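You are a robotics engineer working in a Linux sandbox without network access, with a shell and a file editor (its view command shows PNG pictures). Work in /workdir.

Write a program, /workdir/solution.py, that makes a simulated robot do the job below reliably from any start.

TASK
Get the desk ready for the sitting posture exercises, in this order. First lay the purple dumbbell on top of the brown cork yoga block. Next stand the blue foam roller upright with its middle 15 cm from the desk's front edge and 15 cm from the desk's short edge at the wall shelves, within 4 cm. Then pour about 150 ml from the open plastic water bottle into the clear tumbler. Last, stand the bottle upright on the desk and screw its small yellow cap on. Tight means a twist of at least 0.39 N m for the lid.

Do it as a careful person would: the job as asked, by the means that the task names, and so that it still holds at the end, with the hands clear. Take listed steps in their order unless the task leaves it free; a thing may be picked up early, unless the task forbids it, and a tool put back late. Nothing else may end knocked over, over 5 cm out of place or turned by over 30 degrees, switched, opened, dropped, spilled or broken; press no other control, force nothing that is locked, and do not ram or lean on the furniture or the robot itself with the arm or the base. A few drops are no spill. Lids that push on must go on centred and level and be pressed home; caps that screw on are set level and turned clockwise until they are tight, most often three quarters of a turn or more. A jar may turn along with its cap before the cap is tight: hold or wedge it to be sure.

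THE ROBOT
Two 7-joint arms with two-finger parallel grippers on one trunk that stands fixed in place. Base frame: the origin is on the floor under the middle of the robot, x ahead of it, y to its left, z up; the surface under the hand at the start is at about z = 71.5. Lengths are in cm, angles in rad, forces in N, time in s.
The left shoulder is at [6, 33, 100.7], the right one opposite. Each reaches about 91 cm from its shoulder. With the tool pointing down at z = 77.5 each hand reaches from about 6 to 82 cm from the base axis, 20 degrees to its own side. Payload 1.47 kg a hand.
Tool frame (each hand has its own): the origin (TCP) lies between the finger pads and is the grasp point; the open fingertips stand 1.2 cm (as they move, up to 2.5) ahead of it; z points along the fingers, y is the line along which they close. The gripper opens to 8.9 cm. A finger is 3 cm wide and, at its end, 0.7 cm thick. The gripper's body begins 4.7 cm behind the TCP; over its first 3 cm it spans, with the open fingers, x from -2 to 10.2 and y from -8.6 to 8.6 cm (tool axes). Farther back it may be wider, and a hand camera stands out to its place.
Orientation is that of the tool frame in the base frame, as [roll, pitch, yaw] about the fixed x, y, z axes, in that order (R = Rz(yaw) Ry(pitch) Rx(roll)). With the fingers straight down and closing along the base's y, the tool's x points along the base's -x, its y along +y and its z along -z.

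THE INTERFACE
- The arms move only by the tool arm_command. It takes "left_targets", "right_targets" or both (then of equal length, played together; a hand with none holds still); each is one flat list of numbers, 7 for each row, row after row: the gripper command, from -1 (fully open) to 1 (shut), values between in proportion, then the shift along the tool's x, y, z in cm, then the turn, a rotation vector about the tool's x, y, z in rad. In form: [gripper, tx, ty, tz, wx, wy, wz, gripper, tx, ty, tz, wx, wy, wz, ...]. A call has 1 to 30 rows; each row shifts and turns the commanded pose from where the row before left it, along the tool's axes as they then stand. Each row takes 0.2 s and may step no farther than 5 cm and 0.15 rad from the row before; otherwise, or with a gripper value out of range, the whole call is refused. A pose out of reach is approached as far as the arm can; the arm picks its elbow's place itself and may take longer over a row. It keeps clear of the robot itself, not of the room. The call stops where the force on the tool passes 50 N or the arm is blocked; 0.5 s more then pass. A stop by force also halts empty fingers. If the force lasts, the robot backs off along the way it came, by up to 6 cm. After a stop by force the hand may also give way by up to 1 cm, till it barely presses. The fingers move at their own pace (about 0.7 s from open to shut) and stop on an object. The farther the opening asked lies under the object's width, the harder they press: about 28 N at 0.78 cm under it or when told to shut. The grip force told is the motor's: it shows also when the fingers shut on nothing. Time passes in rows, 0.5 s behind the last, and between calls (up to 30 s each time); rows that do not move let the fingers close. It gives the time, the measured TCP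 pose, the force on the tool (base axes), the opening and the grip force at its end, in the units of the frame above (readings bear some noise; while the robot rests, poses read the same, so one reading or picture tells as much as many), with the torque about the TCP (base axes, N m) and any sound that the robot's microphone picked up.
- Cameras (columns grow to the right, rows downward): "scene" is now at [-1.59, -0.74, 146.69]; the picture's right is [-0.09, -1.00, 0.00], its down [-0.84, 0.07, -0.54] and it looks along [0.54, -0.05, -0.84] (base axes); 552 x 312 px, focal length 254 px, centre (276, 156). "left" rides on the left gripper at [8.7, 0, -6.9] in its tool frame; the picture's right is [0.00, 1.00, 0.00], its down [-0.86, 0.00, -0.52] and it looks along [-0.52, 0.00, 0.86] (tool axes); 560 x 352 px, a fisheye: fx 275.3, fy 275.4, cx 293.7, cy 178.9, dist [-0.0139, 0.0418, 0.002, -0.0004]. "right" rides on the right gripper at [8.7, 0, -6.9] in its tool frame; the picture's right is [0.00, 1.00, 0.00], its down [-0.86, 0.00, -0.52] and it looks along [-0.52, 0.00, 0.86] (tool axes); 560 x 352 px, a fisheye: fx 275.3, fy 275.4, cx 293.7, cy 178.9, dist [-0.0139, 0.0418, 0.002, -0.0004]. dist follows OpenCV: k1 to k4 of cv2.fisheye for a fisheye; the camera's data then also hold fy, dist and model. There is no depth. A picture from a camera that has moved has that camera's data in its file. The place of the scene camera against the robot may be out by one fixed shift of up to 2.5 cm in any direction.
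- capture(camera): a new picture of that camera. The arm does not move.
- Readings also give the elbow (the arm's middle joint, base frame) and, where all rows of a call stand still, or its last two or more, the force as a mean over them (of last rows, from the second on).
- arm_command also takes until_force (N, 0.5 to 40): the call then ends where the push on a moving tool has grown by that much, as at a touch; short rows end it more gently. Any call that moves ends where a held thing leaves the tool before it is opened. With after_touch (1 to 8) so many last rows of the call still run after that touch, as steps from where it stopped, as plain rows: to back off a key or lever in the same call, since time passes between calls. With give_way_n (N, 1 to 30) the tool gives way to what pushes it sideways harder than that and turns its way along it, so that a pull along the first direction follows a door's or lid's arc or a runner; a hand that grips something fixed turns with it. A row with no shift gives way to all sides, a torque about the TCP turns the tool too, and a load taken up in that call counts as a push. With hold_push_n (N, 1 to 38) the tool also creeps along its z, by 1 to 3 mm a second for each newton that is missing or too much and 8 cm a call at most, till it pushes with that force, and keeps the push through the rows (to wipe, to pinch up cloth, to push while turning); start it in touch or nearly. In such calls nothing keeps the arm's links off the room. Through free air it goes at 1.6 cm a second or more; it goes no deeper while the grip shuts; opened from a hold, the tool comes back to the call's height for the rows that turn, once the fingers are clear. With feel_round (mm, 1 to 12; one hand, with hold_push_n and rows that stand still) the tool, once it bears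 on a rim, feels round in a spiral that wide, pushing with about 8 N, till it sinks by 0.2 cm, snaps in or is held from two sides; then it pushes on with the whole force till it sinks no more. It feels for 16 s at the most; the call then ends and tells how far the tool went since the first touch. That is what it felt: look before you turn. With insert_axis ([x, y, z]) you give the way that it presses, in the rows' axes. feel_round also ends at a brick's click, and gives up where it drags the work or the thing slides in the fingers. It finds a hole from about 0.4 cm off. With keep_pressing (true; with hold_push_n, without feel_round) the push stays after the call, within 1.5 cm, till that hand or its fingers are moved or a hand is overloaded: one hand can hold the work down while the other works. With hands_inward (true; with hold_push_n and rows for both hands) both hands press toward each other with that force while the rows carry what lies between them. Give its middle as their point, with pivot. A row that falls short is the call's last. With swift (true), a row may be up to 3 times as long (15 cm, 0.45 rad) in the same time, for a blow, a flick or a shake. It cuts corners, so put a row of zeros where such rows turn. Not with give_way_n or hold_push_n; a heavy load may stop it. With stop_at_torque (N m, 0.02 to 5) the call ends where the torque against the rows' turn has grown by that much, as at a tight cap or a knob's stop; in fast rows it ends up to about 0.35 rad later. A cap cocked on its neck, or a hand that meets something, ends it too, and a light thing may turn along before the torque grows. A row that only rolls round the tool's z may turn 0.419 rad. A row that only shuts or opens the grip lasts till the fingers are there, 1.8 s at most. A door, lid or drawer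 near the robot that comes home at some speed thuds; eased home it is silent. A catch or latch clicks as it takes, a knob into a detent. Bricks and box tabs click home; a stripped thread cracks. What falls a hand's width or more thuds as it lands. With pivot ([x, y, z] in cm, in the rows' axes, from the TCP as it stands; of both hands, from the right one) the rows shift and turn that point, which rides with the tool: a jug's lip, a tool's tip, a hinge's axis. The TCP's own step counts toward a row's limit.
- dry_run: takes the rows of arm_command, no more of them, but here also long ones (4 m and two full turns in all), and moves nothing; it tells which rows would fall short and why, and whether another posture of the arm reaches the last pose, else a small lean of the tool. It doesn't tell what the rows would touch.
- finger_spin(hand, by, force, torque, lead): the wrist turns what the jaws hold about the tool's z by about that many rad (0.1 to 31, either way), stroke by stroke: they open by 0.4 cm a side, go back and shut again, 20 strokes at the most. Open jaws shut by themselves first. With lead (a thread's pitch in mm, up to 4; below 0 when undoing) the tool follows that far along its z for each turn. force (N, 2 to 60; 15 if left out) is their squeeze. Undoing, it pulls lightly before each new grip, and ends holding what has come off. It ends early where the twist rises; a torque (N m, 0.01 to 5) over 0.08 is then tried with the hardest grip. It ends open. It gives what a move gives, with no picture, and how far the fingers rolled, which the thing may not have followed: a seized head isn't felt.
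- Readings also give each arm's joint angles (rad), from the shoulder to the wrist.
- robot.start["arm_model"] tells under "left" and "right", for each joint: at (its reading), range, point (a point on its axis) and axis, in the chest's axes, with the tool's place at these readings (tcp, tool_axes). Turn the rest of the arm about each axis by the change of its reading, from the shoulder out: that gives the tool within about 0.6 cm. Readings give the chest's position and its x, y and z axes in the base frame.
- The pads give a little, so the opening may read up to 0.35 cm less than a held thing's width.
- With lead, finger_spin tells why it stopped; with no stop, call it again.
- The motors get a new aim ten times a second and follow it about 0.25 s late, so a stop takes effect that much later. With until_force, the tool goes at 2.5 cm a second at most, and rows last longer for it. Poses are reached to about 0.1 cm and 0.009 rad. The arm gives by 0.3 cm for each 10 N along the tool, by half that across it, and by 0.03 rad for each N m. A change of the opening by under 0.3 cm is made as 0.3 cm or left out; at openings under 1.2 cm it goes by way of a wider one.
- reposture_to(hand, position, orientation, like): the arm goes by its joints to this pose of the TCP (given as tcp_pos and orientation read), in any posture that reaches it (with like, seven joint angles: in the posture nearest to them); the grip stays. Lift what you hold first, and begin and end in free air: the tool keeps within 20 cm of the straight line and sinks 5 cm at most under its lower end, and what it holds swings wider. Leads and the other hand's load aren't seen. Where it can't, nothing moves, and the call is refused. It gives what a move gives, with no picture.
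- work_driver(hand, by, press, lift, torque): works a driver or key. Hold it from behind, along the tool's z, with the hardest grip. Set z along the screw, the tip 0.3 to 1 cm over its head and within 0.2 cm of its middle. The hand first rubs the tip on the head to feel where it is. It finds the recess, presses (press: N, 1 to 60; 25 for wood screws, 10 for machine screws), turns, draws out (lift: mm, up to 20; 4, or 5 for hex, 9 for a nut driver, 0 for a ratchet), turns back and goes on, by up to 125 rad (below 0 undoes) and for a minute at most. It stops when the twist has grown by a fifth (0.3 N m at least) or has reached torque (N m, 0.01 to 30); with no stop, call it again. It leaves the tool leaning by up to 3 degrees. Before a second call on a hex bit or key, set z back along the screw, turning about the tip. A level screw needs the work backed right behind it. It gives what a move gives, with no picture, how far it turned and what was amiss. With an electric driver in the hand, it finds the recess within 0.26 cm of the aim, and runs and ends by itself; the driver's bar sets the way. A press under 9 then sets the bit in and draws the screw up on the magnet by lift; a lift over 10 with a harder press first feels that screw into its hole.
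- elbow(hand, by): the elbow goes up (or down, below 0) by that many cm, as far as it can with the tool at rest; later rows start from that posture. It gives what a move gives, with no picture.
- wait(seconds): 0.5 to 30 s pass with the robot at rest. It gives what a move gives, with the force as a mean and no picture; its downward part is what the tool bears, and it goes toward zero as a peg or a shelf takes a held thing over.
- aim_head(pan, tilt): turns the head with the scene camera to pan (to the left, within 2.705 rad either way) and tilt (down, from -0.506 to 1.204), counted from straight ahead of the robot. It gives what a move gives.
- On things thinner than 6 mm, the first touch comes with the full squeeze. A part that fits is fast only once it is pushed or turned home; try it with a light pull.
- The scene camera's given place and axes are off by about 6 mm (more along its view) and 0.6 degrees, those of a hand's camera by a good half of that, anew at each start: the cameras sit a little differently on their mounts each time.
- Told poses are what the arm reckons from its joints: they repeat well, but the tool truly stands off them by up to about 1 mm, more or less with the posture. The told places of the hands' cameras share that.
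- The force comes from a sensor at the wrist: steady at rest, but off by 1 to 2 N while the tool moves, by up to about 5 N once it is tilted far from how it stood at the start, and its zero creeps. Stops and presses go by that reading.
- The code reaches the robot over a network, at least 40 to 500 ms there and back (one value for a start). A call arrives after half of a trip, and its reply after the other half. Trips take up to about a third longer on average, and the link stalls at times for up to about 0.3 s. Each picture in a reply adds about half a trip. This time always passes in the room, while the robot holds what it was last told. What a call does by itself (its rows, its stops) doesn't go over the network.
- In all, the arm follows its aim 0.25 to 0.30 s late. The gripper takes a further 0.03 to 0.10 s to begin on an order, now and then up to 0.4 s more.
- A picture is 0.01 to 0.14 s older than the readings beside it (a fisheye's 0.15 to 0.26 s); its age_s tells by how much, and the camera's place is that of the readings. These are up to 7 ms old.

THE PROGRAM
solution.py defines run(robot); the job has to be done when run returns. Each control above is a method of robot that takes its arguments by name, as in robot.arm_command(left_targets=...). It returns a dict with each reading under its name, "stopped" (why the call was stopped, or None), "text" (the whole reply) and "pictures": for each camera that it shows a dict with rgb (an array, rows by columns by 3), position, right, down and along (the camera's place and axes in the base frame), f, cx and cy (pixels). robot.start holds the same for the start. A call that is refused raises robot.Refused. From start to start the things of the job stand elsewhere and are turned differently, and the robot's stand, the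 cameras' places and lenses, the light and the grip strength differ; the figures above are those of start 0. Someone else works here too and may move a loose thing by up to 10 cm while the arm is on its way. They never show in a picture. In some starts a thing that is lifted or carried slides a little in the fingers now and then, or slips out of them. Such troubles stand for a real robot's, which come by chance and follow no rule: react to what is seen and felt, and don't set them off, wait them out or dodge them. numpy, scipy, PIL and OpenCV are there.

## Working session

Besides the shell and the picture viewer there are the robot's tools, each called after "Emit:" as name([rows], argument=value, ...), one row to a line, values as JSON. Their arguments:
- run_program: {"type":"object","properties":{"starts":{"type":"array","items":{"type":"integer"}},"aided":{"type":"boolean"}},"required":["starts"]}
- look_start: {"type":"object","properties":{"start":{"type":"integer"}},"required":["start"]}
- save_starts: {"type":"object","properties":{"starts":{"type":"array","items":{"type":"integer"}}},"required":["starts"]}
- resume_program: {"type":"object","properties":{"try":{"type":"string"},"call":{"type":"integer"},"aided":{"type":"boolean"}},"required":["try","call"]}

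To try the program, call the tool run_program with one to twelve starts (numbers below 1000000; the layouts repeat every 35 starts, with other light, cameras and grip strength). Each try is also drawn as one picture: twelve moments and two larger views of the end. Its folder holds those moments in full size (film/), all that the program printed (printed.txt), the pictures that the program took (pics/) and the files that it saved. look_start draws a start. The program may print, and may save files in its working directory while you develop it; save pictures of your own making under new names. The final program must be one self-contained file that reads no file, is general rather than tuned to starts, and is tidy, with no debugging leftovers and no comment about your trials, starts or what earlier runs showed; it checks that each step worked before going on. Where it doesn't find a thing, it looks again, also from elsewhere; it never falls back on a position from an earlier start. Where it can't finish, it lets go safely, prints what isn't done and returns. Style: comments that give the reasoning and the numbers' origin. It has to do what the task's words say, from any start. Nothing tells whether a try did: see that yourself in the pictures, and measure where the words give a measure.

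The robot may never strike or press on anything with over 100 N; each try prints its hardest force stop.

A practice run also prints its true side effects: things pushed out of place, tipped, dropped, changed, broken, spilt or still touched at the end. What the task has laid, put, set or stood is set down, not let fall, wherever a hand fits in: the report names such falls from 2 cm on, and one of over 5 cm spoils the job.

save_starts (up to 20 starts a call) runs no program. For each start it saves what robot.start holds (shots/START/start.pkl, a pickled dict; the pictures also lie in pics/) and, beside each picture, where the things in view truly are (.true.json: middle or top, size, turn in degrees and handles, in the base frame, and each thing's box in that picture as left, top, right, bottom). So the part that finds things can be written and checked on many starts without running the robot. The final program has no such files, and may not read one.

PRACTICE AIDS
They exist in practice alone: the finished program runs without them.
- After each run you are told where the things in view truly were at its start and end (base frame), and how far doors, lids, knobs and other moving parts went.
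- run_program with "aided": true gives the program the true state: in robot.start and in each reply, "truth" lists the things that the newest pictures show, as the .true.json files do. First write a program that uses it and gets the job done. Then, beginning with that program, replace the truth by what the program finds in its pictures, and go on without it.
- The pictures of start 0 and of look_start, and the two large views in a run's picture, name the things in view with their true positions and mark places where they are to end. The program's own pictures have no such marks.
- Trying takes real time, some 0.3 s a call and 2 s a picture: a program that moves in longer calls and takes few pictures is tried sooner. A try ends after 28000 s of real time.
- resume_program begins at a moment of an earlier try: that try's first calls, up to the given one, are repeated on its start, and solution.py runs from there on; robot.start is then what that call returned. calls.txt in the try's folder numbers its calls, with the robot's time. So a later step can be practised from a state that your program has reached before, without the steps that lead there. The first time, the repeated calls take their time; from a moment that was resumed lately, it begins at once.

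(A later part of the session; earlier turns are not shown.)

```bash
cd /workdir; cat src/60_room.py src/65_motions.py
```

```text
# ----------------------------------------------------------------------------
# What stands where.
# ----------------------------------------------------------------------------

ROUND_THINGS = {"roller": (ROLLER_RADIUS, ROLLER_HEIGHT), "bottle": (BOTTLE_RADIUS, BOTTLE_HEIGHT),
                "tumbler": (GLASS_RADIUS, GLASS_HEIGHT), "cap": (CAP_RADIUS, CAP_HEIGHT)}


class Room:
    """The latest sighting of each thing: its x, y and turn."""

    def __init__(self):
        self.corner = None       # the desk's front edge (x) and its edge at the shelves (y)
        self.at = {}
        self.bell_floor = DESK_Z     # the level that the dumbbell lies on

    def roller_goal(self):
        return self.corner + (ROLLER_FROM_EDGES, -ROLLER_FROM_EDGES)

    def solid(self, name):
        at = self.at[name]
        if name == "dumbbell":
            return Box(point(at, self.bell_floor + BELL_FLATS / 2), (BELL_LENGTH, 5.9, BELL_FLATS), at[2])
        if name == "block":
            return Box(point(at, DESK_Z + BLOCK_SIZE[2] / 2), BLOCK_SIZE, at[2])
        radius, height = ROUND_THINGS[name]
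        return Post(at, radius, DESK_Z + height)

    def obstacles(self):
        robot = {"deck": Box.spanning((-20, -50, 0), (16, 50, 74.5)), "head": Post((-7, 0), 7, 165)}
        if self.corner is None:      # nothing is seen yet: stay near, and above the tallest thing
            return {**robot, "unseen things": Box.spanning((17, -200, 0), (200, 200, DESK_Z + ROLLER_HEIGHT + 1)),
                    "unseen furniture": Box.spanning((58, -200, 0), (200, 200, 300))}
        front, left = self.corner

        def zone(behind_front, right_of_left, top):
            return Box.spanning((front + behind_front, left - 150, 0),
                                (front + 200, left - right_of_left, DESK_Z + top))

        # The rear of the desk carries other equipment in rising rows; it and the
        # shelves are kept clear as whole zones, measured from the desk's corner.
        return {
            "desk": zone(0, 0, 0),
            "timer": zone(28, 51, 5.5),
            "low row": zone(31, 24, 7),
            "middle row": zone(40, 65, 13),
            "back row": zone(59, 48, 32),
            "pedal exerciser": zone(28, 110, 32),
            "shelves": Box.spanning((front + 45, left + 7, 0), (300, 300, 300)),
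            "wall cupboard": Box.spanning((front + 38, left - 5, DESK_Z + 59), (300, 300, 300)),
            **robot,
            **{name: self.solid(name) for name in self.at},
        }
# ----------------------------------------------------------------------------
# The motions of the job.
# ----------------------------------------------------------------------------

LOW = ("desk", "timer", "low row", "cap")      # what fingers come close to down at the desk


def in_tool(balls, place, frame):
    """Balls given in the base frame (m by 4), as seen from each of the tool poses."""
    centres = (balls[:, :3] - place[..., None, :]) @ frame
    return np.concatenate([centres, np.broadcast_to(balls[:, 3:], centres.shape[:-1] + (1,))], -1)


def upright_balls(at, shape):
    return np.array([(at[0], at[1], DESK_Z + z, radius) for z, radius in shape])


def level(x, y):
    return point(np.stack([x, y], -1), 0.0)


def camera_pose(eye, target, top):
    """Tool pose that puts the hand camera at eye, looking at target, with top up in the picture."""
    frame = tool_frame(target - eye, top) @ turn((0, CAMERA_LEAN, 0))
    return eye - apply(frame, CAMERA_IN_TOOL), frame


class Watch(Motion):
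    """Stand where the hand's camera sees the points past the other arm and the roller."""

    samples = 2500
    least_gap = 1.5

    def __init__(self, arm, room, points, other_arm, slope=(0.45, 1.2), distance=(28, 65), unlike=(),
                 bearing=(-np.pi, np.pi)):
        self.spans = {"bearing": bearing, "slope": slope, "distance": distance, "roll": (-np.pi, np.pi)}
        super().__init__(arm, room)
        self.points, self.other_arm, self.unlike = points, other_arm, unlike

    def draw(self, n, rng):
        return rng.uniform(self.low, self.high, (n, len(self.low)))

    def eye(self, c):
        outward = heading(c["bearing"]) * np.cos(c["slope"])[:, None] + UP * np.sin(c["slope"])[:, None]
        return self.points.mean(0) + outward * c["distance"][:, None]

    def steps(self, c):
        eye, target = self.eye(c), self.points.mean(0)
        top = apply(turn_about(unit(target - eye), c["roll"]), UP)
        return {"watch": Step(*camera_pose(eye, target, top), FULL_OPENING)}

    def dislike(self, c):
        eye = self.eye(c)
        shares = np.linspace(0.06, 0.85, 12)[:, None, None, None]
        sight = self.points + shares * (eye[:, None] - self.points)
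        hidden = np.zeros(sight.shape[1:3], bool)
        for blocker in [self.other_arm] + [self.room.solid(name) for name in self.room.at if name == "roller"]:
            hidden |= (blocker.distance(sight) < 0).any(0)
        same = sum(np.maximum(25 - norm(eye - other), 0) for other in self.unlike)
        crowded = np.maximum(15 - self.other_arm.distance(eye), 0)
        return 40 * hidden.mean(1) + 0.12 * c["distance"] + 0.5 * same + 0.3 * crowded


class Survey(Motion):
    """Two pictures from 54 cm over the desk, where the hand clears the roller
    by 14 cm. Leaning 25 degrees, they reach from before the desk's front edge
    to its back, and the fingers hide only the back."""

    spans = {"yaw": (-0.4, 0.4), "aside": (-3, 3)}
    samples, least_gap = 500, 1.0

    def steps(self, c):
        steps, ahead = {}, heading(c["yaw"])
        for name, y in zip(("first", "second"), (6, 32) if self.hand == "left" else (-14, -42)):
            eye = np.array([24.0, y, DESK_Z + 54]) + level(0 * c["aside"], c["aside"])
            steps[name] = Step(*camera_pose(eye, eye + np.tan(0.44) * ahead - UP, -ahead), FULL_OPENING)
        return steps

    def dislike(self, c):
        return 10 * np.abs(c["yaw"]) + 0.2 * np.abs(c["aside"])


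class BackOff(Motion):
    """Draw the open fingers straight back from a thing, then rise to free air."""

    spans = {"back": (4, 8), "rise": (0, 18), "ahead": (-12, 12), "aside": (-12, 12)}
    least_gap = -1.4

    def __init__(self, arm, room, pose, opening, thing):
        super().__init__(arm, room)
        self.start, self.opening, self.thing = pose, opening, thing

    def steps(self, c):
        place, frame = self.start
        back = place + c["back"][:, None] * (0.2 * UP - frame[:, 2])
        away = back + level(c["ahead"], c["aside"]) + UP * c["rise"][:, None]
        return {"back": Step(back, frame, self.opening, None, LOW + ("block", "other arm"), (self.thing,)),
                "away": Step(away, frame, self.opening)}

    def dislike(self, c):
        return 8 - c["back"] + 0.6 * (18 - c["rise"]) + 0.1 * np.hypot(c["ahead"], c["aside"])


class LayDumbbell(Motion):
    """Take the handle across its middle and lay it along the block's middle."""

    spans = {"flip": (-1, 1), "roll": (-0.5, 0.5), "pitch": (-0.55, 0.55), "turn": (-np.pi, np.pi),
             "skew": (-0.3, 0.3), "ahead": (-8, 25), "aside": (-20, 12), "higher": (0, 28)}
    in_hand = ("flip", "roll", "pitch")
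    samples = 4000
    opening, snug = 5.0, 3.6     # 1 cm to spare on each side of the handle; once it is centred, a third of that
    faces = 0            # by how many faces of its heads it is rolled on the way

    def goal(self, c):
        """Where its middle is to lie, how far it turns on the way, and at what height it travels."""
        at, block = self.room.at["dumbbell"], self.room.at["block"]
        swing = c["turn"] + wrap(block[2] - at[2] - c["turn"], np.pi) + c["skew"]
        laid = point(block, DESK_Z + BLOCK_SIZE[2] + BELL_FLATS / 2)
        return laid, swing, laid[2] + 3.0        # also clears the desk's low row

    def setback(self, frame, opening):
        """From the TCP to the handle's axis: leaning fingers go as deep as
        they can, open or shut, with their lowest corner 0.2 cm over the floor."""
        sink = np.abs(frame[:, 2, :])
        lowest = np.maximum(*(sink @ (1.5, gap / 2 + 0.7, tip_reach(gap)) for gap in (opening, BELL_HANDLE)))
        return ((lowest + 0.2 - BELL_FLATS / 2) / sink[:, 2])[:, None]

    def steps(self, c):
        at = self.room.at["dumbbell"]
        middle, along = point(at, self.room.bell_floor + BELL_FLATS / 2), heading(at[2])
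        frame = (turn_about(along, c["roll"]) @ turn_about(np.cross(UP, along), c["pitch"])
                 @ fingers_down(at[2] + np.pi * (c["flip"] > 0)))
        goal, swing, height = self.goal(c)
        via_frame, laid_frame = (turn_about(UP, share * swing) @ turn_about(along, share * self.faces * np.pi / 3) @ frame
                                 for share in (0.5, 1.0))
        back = np.maximum(self.setback(frame, self.snug), self.setback(laid_frame, self.snug))
        place, laid = middle - back * frame[..., 2], goal - back * laid_frame[..., 2]
        away = UP - frame[..., 2] * (1, 1, 0)
        near, up = place - 6.5 * frame[..., 2], place + (height - middle[2]) * away
        over = laid + (height - goal[..., 2:]) * UP
        via = (up + over) / 2 + level(c["ahead"], c["aside"]) + UP * c["higher"][:, None]
        load = in_tool(np.array([(*(middle + s * along), r) for s, r in
                                 ((-6.4, 3.0), (-2, 1.6), (2, 1.6), (6.4, 3.0))]), place, frame)
        held, low = ("dumbbell",), LOW + ("block",)
        return {"hover": Step(near + 12 * away, frame, self.opening),
                "near": Step(near, frame, self.opening, None, low + held),
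                "grasp": Step(middle - self.setback(frame, self.opening) * frame[..., 2], frame, self.opening, None, low, held),
                "deep": Step(place, frame, self.snug, None, low, held),
                "up": Step(up, frame, BELL_HANDLE, load, low, held),
                "via": Step(via, via_frame, BELL_HANDLE, load, ("desk",), held),
                "over": Step(over, laid_frame, BELL_HANDLE, load, ("desk",), held),
                "down": Step(laid, laid_frame, self.snug, load, low, held),
                "off": Step(laid - 8 * laid_frame[..., 2], laid_frame, self.snug, None, low, held)}

    def dislike(self, c):
        # Upright fingers reach farthest past the handle and hold it best.
        return (12 * c["roll"] ** 2 + 8 * c["pitch"] ** 2 + 15 * c["skew"] ** 2 + 0.2 * c["higher"]
                + 0.02 * np.hypot(c["ahead"], c["aside"]))


class RollDumbbell(LayDumbbell):
    """Take it leaning one way and lay it on a free spot of the desk leaning
    the other way, on the next face of its heads. With no faces, just make room for that."""

    least_gap = 0.3

    def __init__(self, arm, room, faces):
        self.faces = faces
        self.spans = {**self.spans, "roll": sorted((-0.42 * faces, -0.63 * faces)) if faces else self.spans["roll"],
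                      "turn": (-1.6, 1.6), "ahead": (-8, 8), "aside": (-8, 8), "higher": (0, 8),
                      "behind front": (10, 22), "from left": (10, 80)}
        del self.spans["skew"]
        super().__init__(arm, room)

    def draw(self, n, rng):
        return rng.uniform(self.low, self.high, (n, len(self.low)))

    def spot(self, c):
        return self.room.corner + np.stack([c["behind front"], -c["from left"]], -1)

    def goal(self, c):
        return point(self.spot(c), DESK_Z + BELL_FLATS / 2), c["turn"], self.room.bell_floor + BELL_FLATS / 2 + 2.0

    def dislike(self, c):
        spot = self.spot(c)
        cost = 0.08 * norm(spot - self.room.at["dumbbell"][:2]) + 0.5 * np.abs(c["turn"]) + 0.5 * c["higher"]
        for name, wanted in (("cap", 13), ("bottle", 20), ("tumbler", 16), ("roller", 24), ("block", 21)):
            cost = cost + (0.2 if self.faces else 1.0) * np.maximum(wanted - norm(spot - self.room.at[name][:2]), 0)
        return cost + 8 * c["pitch"] ** 2 + 0.05 * np.hypot(c["ahead"], c["aside"])


class StandRoller(Motion):
    """The roller is wider than the jaws but hollow: take it by its wall, from
    above, and carry it just clear of the desk."""

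    spans = {"side": (-np.pi, np.pi), "flip": (-1, 1), "spin": (-0.4, 0.4), "ahead": (-14, 14),
             "aside": (-14, 14), "off_x": (-2, 2), "off_y": (-2, 2)}
    in_hand = ("side", "flip")
    opening = 5.0
    lift = 2.5
    depth = 1.5          # TCP under the rim: the pads hold 4 cm, the camera stays 3 cm clear

    def grasp(self, c, xy, spin):
        side = c["side"] + spin
        place = point(xy, DESK_Z + ROLLER_HEIGHT - self.depth) + heading(side) * (ROLLER_RADIUS + ROLLER_BORE) / 2
        return place, fingers_down(side + np.where(c["flip"] > 0, 1, -1) * np.pi / 2)

    def steps(self, c):
        at, lift = self.room.at["roller"], self.lift * UP
        goal = point(self.room.roller_goal(), 0.0) + level(c["off_x"], c["off_y"])
        place, frame = self.grasp(c, at, 0.0)
        via, via_frame = self.grasp(c, (goal + point(at, 0.0)) / 2 + level(c["ahead"], c["aside"]), c["spin"] / 2)
        stood, stood_frame = self.grasp(c, goal, c["spin"])
        load = in_tool(upright_balls(at, [(z, ROLLER_RADIUS) for z in (2, 7, 14, 21)]), place, frame)
        held, wall = ("roller",), ROLLER_RADIUS - ROLLER_BORE
        return {"hover": Step(place + 15 * UP, frame, self.opening),
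                "near": Step(place + 7 * UP, frame, self.opening),
                "grasp": Step(place, frame, self.opening, None, (), held),
                "up": Step(place + lift, frame, wall, load, LOW + ("block", "dumbbell"), held),
                "via": Step(via + lift, via_frame, wall, load, ("desk",), held),
                "over": Step(stood + lift, stood_frame, wall, load, ("desk",), held),
                "down": Step(stood, stood_frame, wall, load, ("desk",), held),
                "off": Step(stood + 9 * UP, stood_frame, self.opening, None, (), held)}

    def dislike(self, c):
        return 3 * np.hypot(c["off_x"], c["off_y"]) + 2 * c["spin"] ** 2 + 0.1 * np.hypot(c["ahead"], c["aside"])


class HoldBottle(Motion):
    """Take the bottle from the side, slanting down so that the forearm
    passes over the other things, with the camera underneath."""

    spans = {"approach": (-1.9, 1.9), "pitch": (0.3, 0.47)}      # any steeper, the palm would touch the bottle
    in_hand = ("approach", "pitch")
    closing_in = ("before", "grasp")
    opening = FULL_OPENING
    height = 9.3         # pads inside the straight part (to 12.5), near the water's middle
    short = 0.9          # the TCP stays this far before the bottle's axis, for the palm's sake

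    def __init__(self, arm, room):
        super().__init__(arm, room)
        self.outward = np.arctan2(*(room.at["bottle"][:2] - arm.shoulder[:2])[::-1])

    def slanted(self, c, pitch, back, height):
        ahead = heading(self.outward + c["approach"])
        return (point(self.room.at["bottle"], DESK_Z + height) - back * ahead,
                tool_frame(ahead - UP * np.tan(pitch)[..., None], -UP))

    def grasp(self, c):
        return self.slanted(c, c["pitch"], self.short, self.height)

    def steps(self, c):
        # Pitched by 1 rad the camera looks down onto the yellow collar at 26 degrees.
        return {"hover": Step(*self.slanted(c, 1.1, 8, 33), FULL_OPENING),
                "near": Step(*self.slanted(c, 1.0, 5, 27), FULL_OPENING),
                "before": Step(*self.slanted(c, c["pitch"], 3.5, 17), FULL_OPENING, None, ("bottle",)),
                "grasp": Step(*self.grasp(c), FULL_OPENING, None, (), ("bottle",))}


class LiftBottle(HoldBottle):
    lift = 3.0
    shape = ((2.6, 3.3), (6, 3.3), (9, 3.3), (12, 3.3), (15, 2.7), (17.5, 1.9), (20, 1.7))     # heights and radii

    def steps(self, c):
        place, frame = self.grasp(c)
        load = in_tool(upright_balls(self.room.at["bottle"], self.shape), place, frame)
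        return {**super().steps(c), "up": Step(place + self.lift * UP, frame, 2 * BOTTLE_RADIUS, load, LOW, ("bottle",))}


class Pour(LiftBottle):
    """Carry the bottle low to the tumbler and tilt it there."""

    spans = {**HoldBottle.spans, "spin": (-1.3, 1.3), "toward": (-2.0, 2.0), "ahead": (-12, 12), "aside": (-12, 12)}
    samples = 10000
    steepest = np.radians(99)        # leaves about 20 ml in the bottle

    def __init__(self, arm, room):
        super().__init__(arm, room)
        self.mouth = BOTTLE_HEIGHT - self.height     # from the pads to the lip, along the bottle

    def tilted(self, c, tilt):
        """Tool pose at that tilt. The lip is over the tumbler from 40 degrees
        on, before even a full bottle runs, and as low as the bottle's foot over
        the desk and its neck over the rim allow."""
        toward = heading(self.outward + c["approach"] + c["spin"] + c["toward"])
        lean = turn(np.cross(UP, toward) * tilt)
        height = max(BOTTLE_HEIGHT * np.cos(tilt) + 2.0 * np.sin(tilt) + np.interp(tilt, (0, 0.9), (self.lift, 1.8)),
                     GLASS_HEIGHT + np.interp(tilt, (1.0, 1.5), (3.6, 2.2)))
        lip = point(self.room.at["tumbler"], DESK_Z + height) - toward * np.interp(tilt, (0, 0.7), (10.5, 1.1))
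        grip = BOTTLE_LIP * toward + self.mouth * UP + self.short * heading(self.outward + c["approach"] + c["spin"])
        return (lip - apply(lean, grip),
                lean @ turn_about(UP, c["spin"]) @ self.grasp(c)[1])

    def at_tilt(self, tilt):
        place, frame = self.tilted(self.named(self.choice[None]), tilt)
        return place[0], frame[0]

    def steps(self, c):
        steps = super().steps(c)
        up, beside = steps["up"], self.tilted(c, 0.0)
        via = (up.place + beside[0]) / 2 + level(c["ahead"], c["aside"])
        held = up._replace(touch=("desk",))
        steps["via"] = held._replace(place=via, frame=turn_about(UP, c["spin"] / 2) @ up.frame)
        steps["beside"] = Step(*beside, *held[2:])
        # The neck has to come close to the rim, so only the body counts from here on.
        for tilt in np.linspace(0, self.steepest, 7)[1:]:
            steps[tilt] = Step(*self.tilted(c, tilt), *held._replace(load=up.load[:, :4])[2:])
        return steps

    def dislike(self, c):
        # Tilting about the closing line would leave the weight to the pads' friction alone.
        cost = 3 * np.cos(c["toward"]) ** 2 + 0.05 * np.hypot(c["ahead"], c["aside"])
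        # While it is upright the bottle stays over the desk, where it could be set down.
        beside = self.tilted(c, 0.0)[0][:, 0]
        via = (self.room.at["bottle"][0] + beside) / 2 + c["ahead"]
        return cost + 2 * np.maximum(self.room.corner[0] + 3.5 - np.minimum(beside, via), 0)


class StandBottle(Motion):
    """Set the held, upright bottle down on a free spot, with room round it
    for the hand that will hold it and the one that fetches the cap."""

    spans = {"to_x": (-30, 30), "to_y": (-30, 45), "spin": (-1.5, 1.5), "ahead": (-12, 12), "aside": (-10, 10)}
    tries = 2000

    def __init__(self, arm, room, pose):
        super().__init__(arm, room)
        self.start = pose
        self.ahead = unit(pose[1][:, 2] * (1, 1, 0))
        self.axis = pose[0] + Pour.short * self.ahead

    def spot(self, c):
        return point(self.axis, DESK_Z + Pour.height) + level(c["to_x"], c["to_y"])

    def steps(self, c):
        place, frame = self.start
        balls = upright_balls(self.axis, Pour.shape) + (0, 0, place[2] - Pour.height - DESK_Z, 0)
        held = (2 * BOTTLE_RADIUS, in_tool(balls, place, frame), ("desk",), ("bottle",))
        spin = turn_about(UP, c["spin"])
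        stood, stood_frame = self.spot(c) - Pour.short * apply(spin, self.ahead), spin @ frame
        over = stood + Pour.lift * UP
        via = (place + over) / 2 + level(c["ahead"], c["aside"])
        off = stood - 6 * stood_frame[..., 2] + 1.2 * UP
        return {"via": Step(via, turn_about(UP, c["spin"] / 2) @ frame, *held),
                "over": Step(over, stood_frame, *held),
                "down": Step(stood, stood_frame, FULL_OPENING, *held[1:]),
                "off": Step(off, stood_frame, FULL_OPENING, None, (), ("bottle",)),
                "away": Step(off + 10 * UP, stood_frame, FULL_OPENING, None, (), ("bottle",))}

    def dislike(self, c):
        spot, front = self.spot(c)[:, :2], self.room.corner[0]
        # Well out in front of the trunk both arms reach the bottle without crowding each other.
        cost = 0.25 * norm(spot - (front + 20, -12)) + 0.05 * np.hypot(c["ahead"], c["aside"])
        for name, wanted in (("cap", 18), ("tumbler", 14), ("roller", 26)):
            cost = cost + np.maximum(wanted - norm(spot - self.room.at[name][:2]), 0)
        via = (self.start[0][0] + spot[:, 0]) / 2 + c["ahead"]
        return cost + 10 * np.maximum(front + 7 - spot[:, 0], 0) + 2 * np.maximum(front + 3.5 - via, 0)


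class PutCapOn(Motion):
    """Take the cap from above and bring it onto the neck, with room to twist.
    The camera sees the collar from "over" just as it saw the cap from "near",
    so its own errors are the same in both and cancel."""

    spans = {"yaw": (-np.pi, np.pi), "spin": (-1.6, 1.6)}
    in_hand = ("yaw",)
    samples = 1500
    opening = 5.2
    height = 0.2 + tip_reach(2 * CAP_RADIUS)     # TCP over the cap's lower edge
    stroke = 1.4         # what finger_spin turns the hand by, with a margin
    viewing = 9.5        # TCP over what the camera measures

    def steps(self, c):
        place, frame = point(self.room.at["cap"], DESK_Z + self.height), fingers_down(c["yaw"])
        seat, yaw = point(self.room.at["bottle"], DESK_Z + BOTTLE_HEIGHT - CAP_SINK + self.height), c["yaw"] + c["spin"]
        over = point(seat, DESK_Z + COLLAR_HEIGHT + self.viewing)
        on = (self.opening, None, ("bottle", "other arm"))
        return {"hover": Step(place + 19 * UP, frame, self.opening),
                "near": Step(point(place, DESK_Z + CAP_HEIGHT / 2 + self.viewing), frame, self.opening),
                "grasp": Step(place, frame, self.opening, None, LOW),
                "up": Step(point(place, over[2]), frame, 2 * CAP_RADIUS, None, LOW),
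                "over": Step(over, fingers_down(yaw), self.opening),
                "down": Step(seat, fingers_down(yaw), *on),
                "one way": Step(seat, fingers_down(yaw - self.stroke), *on),
                "other way": Step(seat, fingers_down(yaw + self.stroke), *on)}

    def dislike(self, c):
        return 0.3 * np.abs(c["spin"])
```

```bash
cd /workdir; sed -n 1,330p src/70_job.py
```

```text
# ----------------------------------------------------------------------------
# Working with two hands: one does the work, the other lends its camera.
# ----------------------------------------------------------------------------

OTHER = {"left": "right", "right": "left"}

# What the fingers' opening may read on each thing (cm); the roller's foam gives most.
GRIP_WIDTHS = {"dumbbell": (2.3, 3.5), "roller": (0.8, 2.4), "bottle": (5.4, 6.8), "cap": (2.6, 3.5)}
LEAST_WEIGHT = {"dumbbell": 6.5, "roller": 4.2}      # two thirds of what they weigh, N

Grip = namedtuple("Grip", "name opening unloaded", defaults=(None,))     # unloaded: the force before the lift


class Hands:
    def __init__(self, robot):
        self.rig, self.room = Rig(robot), Room()
        self.arms = self.rig.arms
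        self.rng = np.random.default_rng(0)
        self.stale = set()       # things that have to be looked for
        self.held = {}           # the Grip of each hand that has a thing between its fingers
        self.label = None        # on the bottle, while that is held
        self.slid = 0.0          # how far the bottle has slid down in the fingers

    # ---- Moving -------------------------------------------------------------

    def body(self, hand):
        return Balls.round(self.arms[hand], self.rig.joints(hand), self.rig.width(hand))

    def around(self, hand):
        return {**self.room.obstacles(), "other arm": self.body(OTHER[hand])}

    def around_parked(self, hand, *more):
        """The obstacles if the other arm gets out of the way as far as it can."""
        shoulder = self.arms[OTHER[hand]].shoulder
        fixed = Balls(np.float32([shoulder + z * UP for z in (-15, 0, 8)]), np.float32([9, 15, 14]))
        return {**self.room.obstacles(), "other arm": Balls.joined([fixed, *more])}

    def plan(self, motion, keep_clear=()):
        obstacles = self.around_parked(motion.hand, *keep_clear)
        for _ in range(3):
            motion.plan(self.rig.joints(motion.hand), obstacles, self.rng)
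            if motion.gap > motion.least_gap + 1.0:
                break
        if motion.gap < motion.least_gap:
            raise Again(f"no clear way for the {motion.hand} arm")
        return motion

    def adapt(self, motion, begin=None, keep=()):
        hand = motion.hand
        if not motion.adapt(self.rig.joints(hand), self.around(hand), self.rng, begin, keep):
            raise Again(f"no clear way on for the {hand} arm")

    def route(self, motion, other=None, direct=True):
        """To the motion's first posture; with other, once the other arm is at that one's."""
        hand, obstacles = motion.hand, self.around(motion.hand)
        if other:
            obstacles["other arm"] = Balls.round(other.arm, other.posture, FULL_OPENING)
        return joint_route(motion.arm, self.rig.joints(hand), motion.posture, self.rig.width(hand),
                           obstacles, self.rng, direct)

    def reach(self, motion, route=None):
        """Joint move to the posture in which the motion begins. The controller may refuse a route; then try another."""
        for attempt in range(4):
            route = route if route and not attempt else self.route(motion, direct=not attempt)
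            if route and self.rig.swing(motion.hand, route):
                return
        raise Again(f"no route for the {motion.hand} arm")

    def prepare(self, motions, points, during, **how):
        """Picks one of the motions together with a post for the other hand, from
        where that sees the points from that step on, and takes both arms there."""
        pairs = []
        for motion in motions:
            try:
                if motion.posture is None:
                    self.plan(motion)
                watch = Watch(self.arms[OTHER[motion.hand]], self.room, points, motion.swept(during), **how)
                pairs.append((motion, self.plan(watch, [motion.swept()])))
            except Again:
                continue
        for pair in sorted(pairs, key=lambda pair: pair[0].cost + 0.6 * pair[1].cost):
            for first, second in (pair, pair[::-1]):
                route = self.route(first)
                next_route = route and self.route(second, first)
                if next_route:
                    self.reach(first, route)
                    self.reach(second, next_route)
                    return pair[0]
        raise Again("no way for the arms past each other")

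    def go(self, motion, *names, **how):
        stopped = self.rig.glide(motion.hand, [motion.pose(name) for name in names], **how)
        if stopped:
            raise Again(stopped)

    # ---- Taking and leaving -------------------------------------------------

    def take(self, motion, name):
        """Closes in on a thing and grips it. Someone may move it at any time, so each stage ends with a look."""
        hand = motion.hand
        self.rig.grip(hand, motion.opening)
        self.spot(name, self.look(hand))
        for _ in range(3):
            self.adapt(motion)
            self.go(motion, "hover", "near")
            if self.spot(name, self.look(hand)) < 1.2:
                break
            self.rig.shift(hand, 8 * UP)
        else:
            raise Again(f"the {name} does not stay where it is seen")
        self.adapt(motion, "near", motion.in_hand)
        self.go(motion, "near")
        self.held[hand] = Grip(name, motion.opening)
        for stage in motion.closing_in:
            # 5 N is well over the 1 to 2 N that the sensor is off while moving.
            self.go(motion, stage, step=1.0, until_force=5)
            if (name, stage) == ("bottle", "grasp"):     # the collar is out of sight here
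                Label(self.look(hand), self.room.at[name])
            elif self.moved(name, self.look(hand)) is not False:
                raise Again(f"the {name} is no longer where it was")
        self.held[hand] = Grip(name, motion.snug or motion.opening, self.rig.weigh(hand))
        if motion.snug:
            self.rig.grip(hand, 0.0)
            self.rig.grip(hand, motion.snug)
            self.rig.move(hand, motion.pose("deep")[0], step=0.25, ease=False, until_force=4)
        self.rig.grip(hand, 0.0)
        self.check_width(hand)
        if name == "bottle":
            self.label = Label(self.look(hand), self.room.at[name])

    def carry(self, motion, *names, step=2.5, stride=99.0, meanwhile=None):
        """A thing that slides down to the desk still fills the fingers, and
        would be dragged over: so the hand stops every stride cm to make sure."""
        hand = motion.hand
        for name in names:
            (place, frame), (goal, goal_frame) = self.rig.pose(hand), motion.pose(name)
            count = int(norm(goal - place) / stride) + 1
            for share in np.arange(1, count + 1) / count:
                stopped = self.rig.move(hand, place + share * (goal - place),
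                                        turn(share * turn_between(frame, goal_frame)) @ frame, step=step, spin=0.1)
                if stopped:
                    raise Again(stopped)
                self.check_grip(hand)
                if meanwhile:
                    meanwhile()

    def check_width(self, hand):
        name = self.held[hand].name
        if not GRIP_WIDTHS[name][0] < self.rig.width(hand) < GRIP_WIDTHS[name][1]:
            raise Again(f"the fingers are not on the {name}")

    def weight(self, hand):
        return self.held[hand].unloaded - self.rig.weigh(hand)

    def check_grip(self, hand):
        name = self.held[hand].name
        self.check_width(hand)
        if name in LEAST_WEIGHT and self.weight(hand) < LEAST_WEIGHT[name]:
            raise Again(f"the hand does not bear the {name}")
        if name == "bottle":     # too light for the wrist's sensor, which is off by 0.4 N after each move
            self.slid = self.label.slide(self.look(hand))
            if self.slid > LiftBottle.lift - 1:
                raise Again("the bottle has slid down in the fingers")

    def lower(self, hand, z, force):
        """Down until the held thing touches, which is expected at TCP height z."""
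        place = self.rig.pose(hand)[0]
        return self.rig.move(hand, point(place, z - 0.9), step=0.25, ease=False, until_force=force)

    def let_go(self, hand):
        """Opens the fingers and takes the hand up to free air. Gives a look from on the way."""
        name, opening, _ = self.held.pop(hand)
        self.rig.grip(hand, opening)
        place, frame = self.rig.pose(hand)
        motion = BackOff(self.arms[hand], self.room, (place, frame), opening, name)
        planned = motion.adapt(self.rig.joints(hand), self.around(hand), self.rng)
        self.rig.move(hand, motion.pose("back")[0] if planned else place - 6 * frame[:, 2], step=1.5)
        view = self.look(hand)
        if planned:
            self.rig.move(hand, motion.pose("away")[0])
        return view

    def free_hands(self):
        """After a failed attempt: whatever is still held is set down, not dropped."""
        for hand in sorted(self.held, reverse=True):
            if self.rig.asked[hand] == 0 and self.rig.width(hand) > 0.5:
                self.rig.move(hand, point(self.rig.pose(hand)[0], DESK_Z + 2), step=0.5, ease=False, until_force=4)
            self.let_go(hand)

    # ---- Looking ------------------------------------------------------------

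    def look(self, hand):
        return View(self.rig.picture(hand), [self.body(hand), self.body(OTHER[hand])])

    def sight(self, name, views, near=None):
        """Notes where the views show the thing. Tells whether they do."""
        at = FINDERS[name](views, self.room, near)
        if at is not None:
            # Both ends of the dumbbell and the block look alike: keep the turn continuous.
            old = self.room.at.get(name, at)[2]
            self.room.at[name] = np.array([at[0], at[1], old + wrap(at[2] - old, np.pi)])
        return at is not None

    def spot(self, name, *views):
        """Finds a thing again near where it was. Gives how far from there it is."""
        old = self.room.at[name]
        if not self.sight(name, views, old):
            raise Again(f"the {name} is not in sight")
        change = self.room.at[name] - old
        return norm(change[:2]) + 5 * abs(change[2])

    def moved(self, name, view):
        """Whether the view shows the thing elsewhere than noted; None if it does not show it."""
        at = FINDERS[name]([view], self.room, self.room.at[name])
        return None if at is None else bool(norm(at[:2] - self.room.at[name][:2]) > 1.5)

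    def seek(self, name):
        """Looks for a thing from ever other places: first where it was, then all over the desk."""
        front, left = self.room.corner
        targets = [self.room.at[name][:2]] * 2 if name in self.room.at else []
        targets += [(front + behind, left - right) for behind, right in ((20, 55), (40, 15), (18, 85), (18, 25))] * 2
        views = []
        for target in targets:
            hand = "left" if target[1] > 0 else "right"
            watch = Watch(self.arms[hand], self.room, ring(point(target, DESK_Z + 5), 10, 6), self.body(OTHER[hand]),
                          (0.8, 1.4), (42, 60), [view.position for view in views])
            try:
                self.reach(self.plan(watch, [self.body(OTHER[hand])]))
            except Again:
                continue
            views.append(self.look(hand))
            if self.sight(name, views[-2:]):
                self.stale.discard(name)
                return
        raise Trouble(f"the {name} is nowhere to be seen")

    def survey(self):
        """Both hands look the desk over, and end well apart."""
        views, turns = [], ["right", "left"]
        for hand in turns:
            motion = Survey(self.arms[hand], self.room)
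            try:
                if not motion.adapt(self.rig.joints(hand), self.around(hand), self.rng):
                    self.reach(self.plan(motion, [self.body(OTHER[hand])]))
                for name in ("first", "second"):
                    self.go(motion, name)
                    views.append(self.look(hand))
            except Again:
                if len(turns) < 4:       # the other arm may be in the way: that one first
                    turns.append(hand)
        if self.room.corner is None:
            self.room.corner = self.find_corner(views)
        self.stale = {name for name in FINDERS if not self.sight(name, views)}

    def find_corner(self, views):
        for shift in ((0, 0, 0), (-5, 8, 0), (8, 0, 4), (0, -12, -4)):
            if any(shift):
                self.rig.shift("left", np.array(shift))
                views = views + [self.look("left")]
            corner = find_desk_corner(views)
            if corner is not None:
                return corner
        raise Trouble("the desk's corner is not to be seen")


# ----------------------------------------------------------------------------
# The job.
# ----------------------------------------------------------------------------


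def retained_ml(tilt):
    """Water that the bottle keeps at a tilt: what lies under its lip's level."""
    z = np.arange(0.05, BOTTLE_HEIGHT, 0.1)
    radius = np.interp(z, (0, 1.5, 12.8, 16, 19, BOTTLE_HEIGHT), (2.6, 3.15, 3.15, 2.25, 1.25, 1.1))
    s = np.clip(((BOTTLE_HEIGHT - z) / np.tan(tilt) - 1.1) / radius, -1, 1)
    return 0.1 * np.sum(radius ** 2 * (np.pi / 2 + np.arcsin(s) + s * np.sqrt(1 - s * s)))


def tilt_for(ml):
    tilts = np.linspace(Pour.steepest, 0.8, 80)
    return float(np.interp(ml, [retained_ml(tilt) for tilt in tilts], tilts))


class Job(Hands):
    def __init__(self, robot):
        super().__init__(robot)
        self.first_print = None      # on the dumbbell's end, as it lay at first
        self.tilt = 0.0          # of the bottle
        self.ml = 0.0            # in the tumbler

    def lay_dumbbell(self):
        room = self.room
        for _ in range(7):       # three faces at most, and each may need room to be made first
            faces = self.faces_rolled()
            if not faces or not self.roll_dumbbell(faces):
                break
        if self.dumbbell_is_on_block():
            return
        block = room.solid("block")
        top = block.centre + [(x, y, BLOCK_SIZE[2] / 2) for x in (-10, 0, 10) for y in (-5.5, 5.5)] @ block.frame.T
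        motion = self.prepare([LayDumbbell(self.arms["left"], room)], top, "over", distance=(35, 70))
        self.take(motion, "dumbbell")
        with self.following_dumbbell("left"):
            self.carry(motion, "up", "via", "over")
            try:
                for _ in range(3):
                    surveyed = room.at["block"]
                    if self.spot("block", self.look("left"), self.look("right")) < 3.0:
                        room.at["block"] = surveyed      # half hidden, it is seen less well from here
                        break
                    self.adapt(motion, "over", motion.in_hand)
                    self.carry(motion, "over")
            except Again:
                self.carry(motion, "via", "up")
                raise
            if not self.lower("left", motion.pose("down")[0][2], 6):
                raise Again("the dumbbell did not meet the block")
        room.bell_floor = DESK_Z + BLOCK_SIZE[2]
        view = self.let_go("left")
        self.spot("dumbbell", view)
        if not self.dumbbell_is_on_block():
            raise Again("the dumbbell does not lie well on the block")

    @contextmanager
    def following_dumbbell(self, hand):
        """Notes where the hand has taken it, and which end is which, also if it slips out."""
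        sign = np.sign(self.rig.pose(hand)[1][:, 0] @ heading(self.room.at["dumbbell"][2]))
        try:
            yield
        finally:
```

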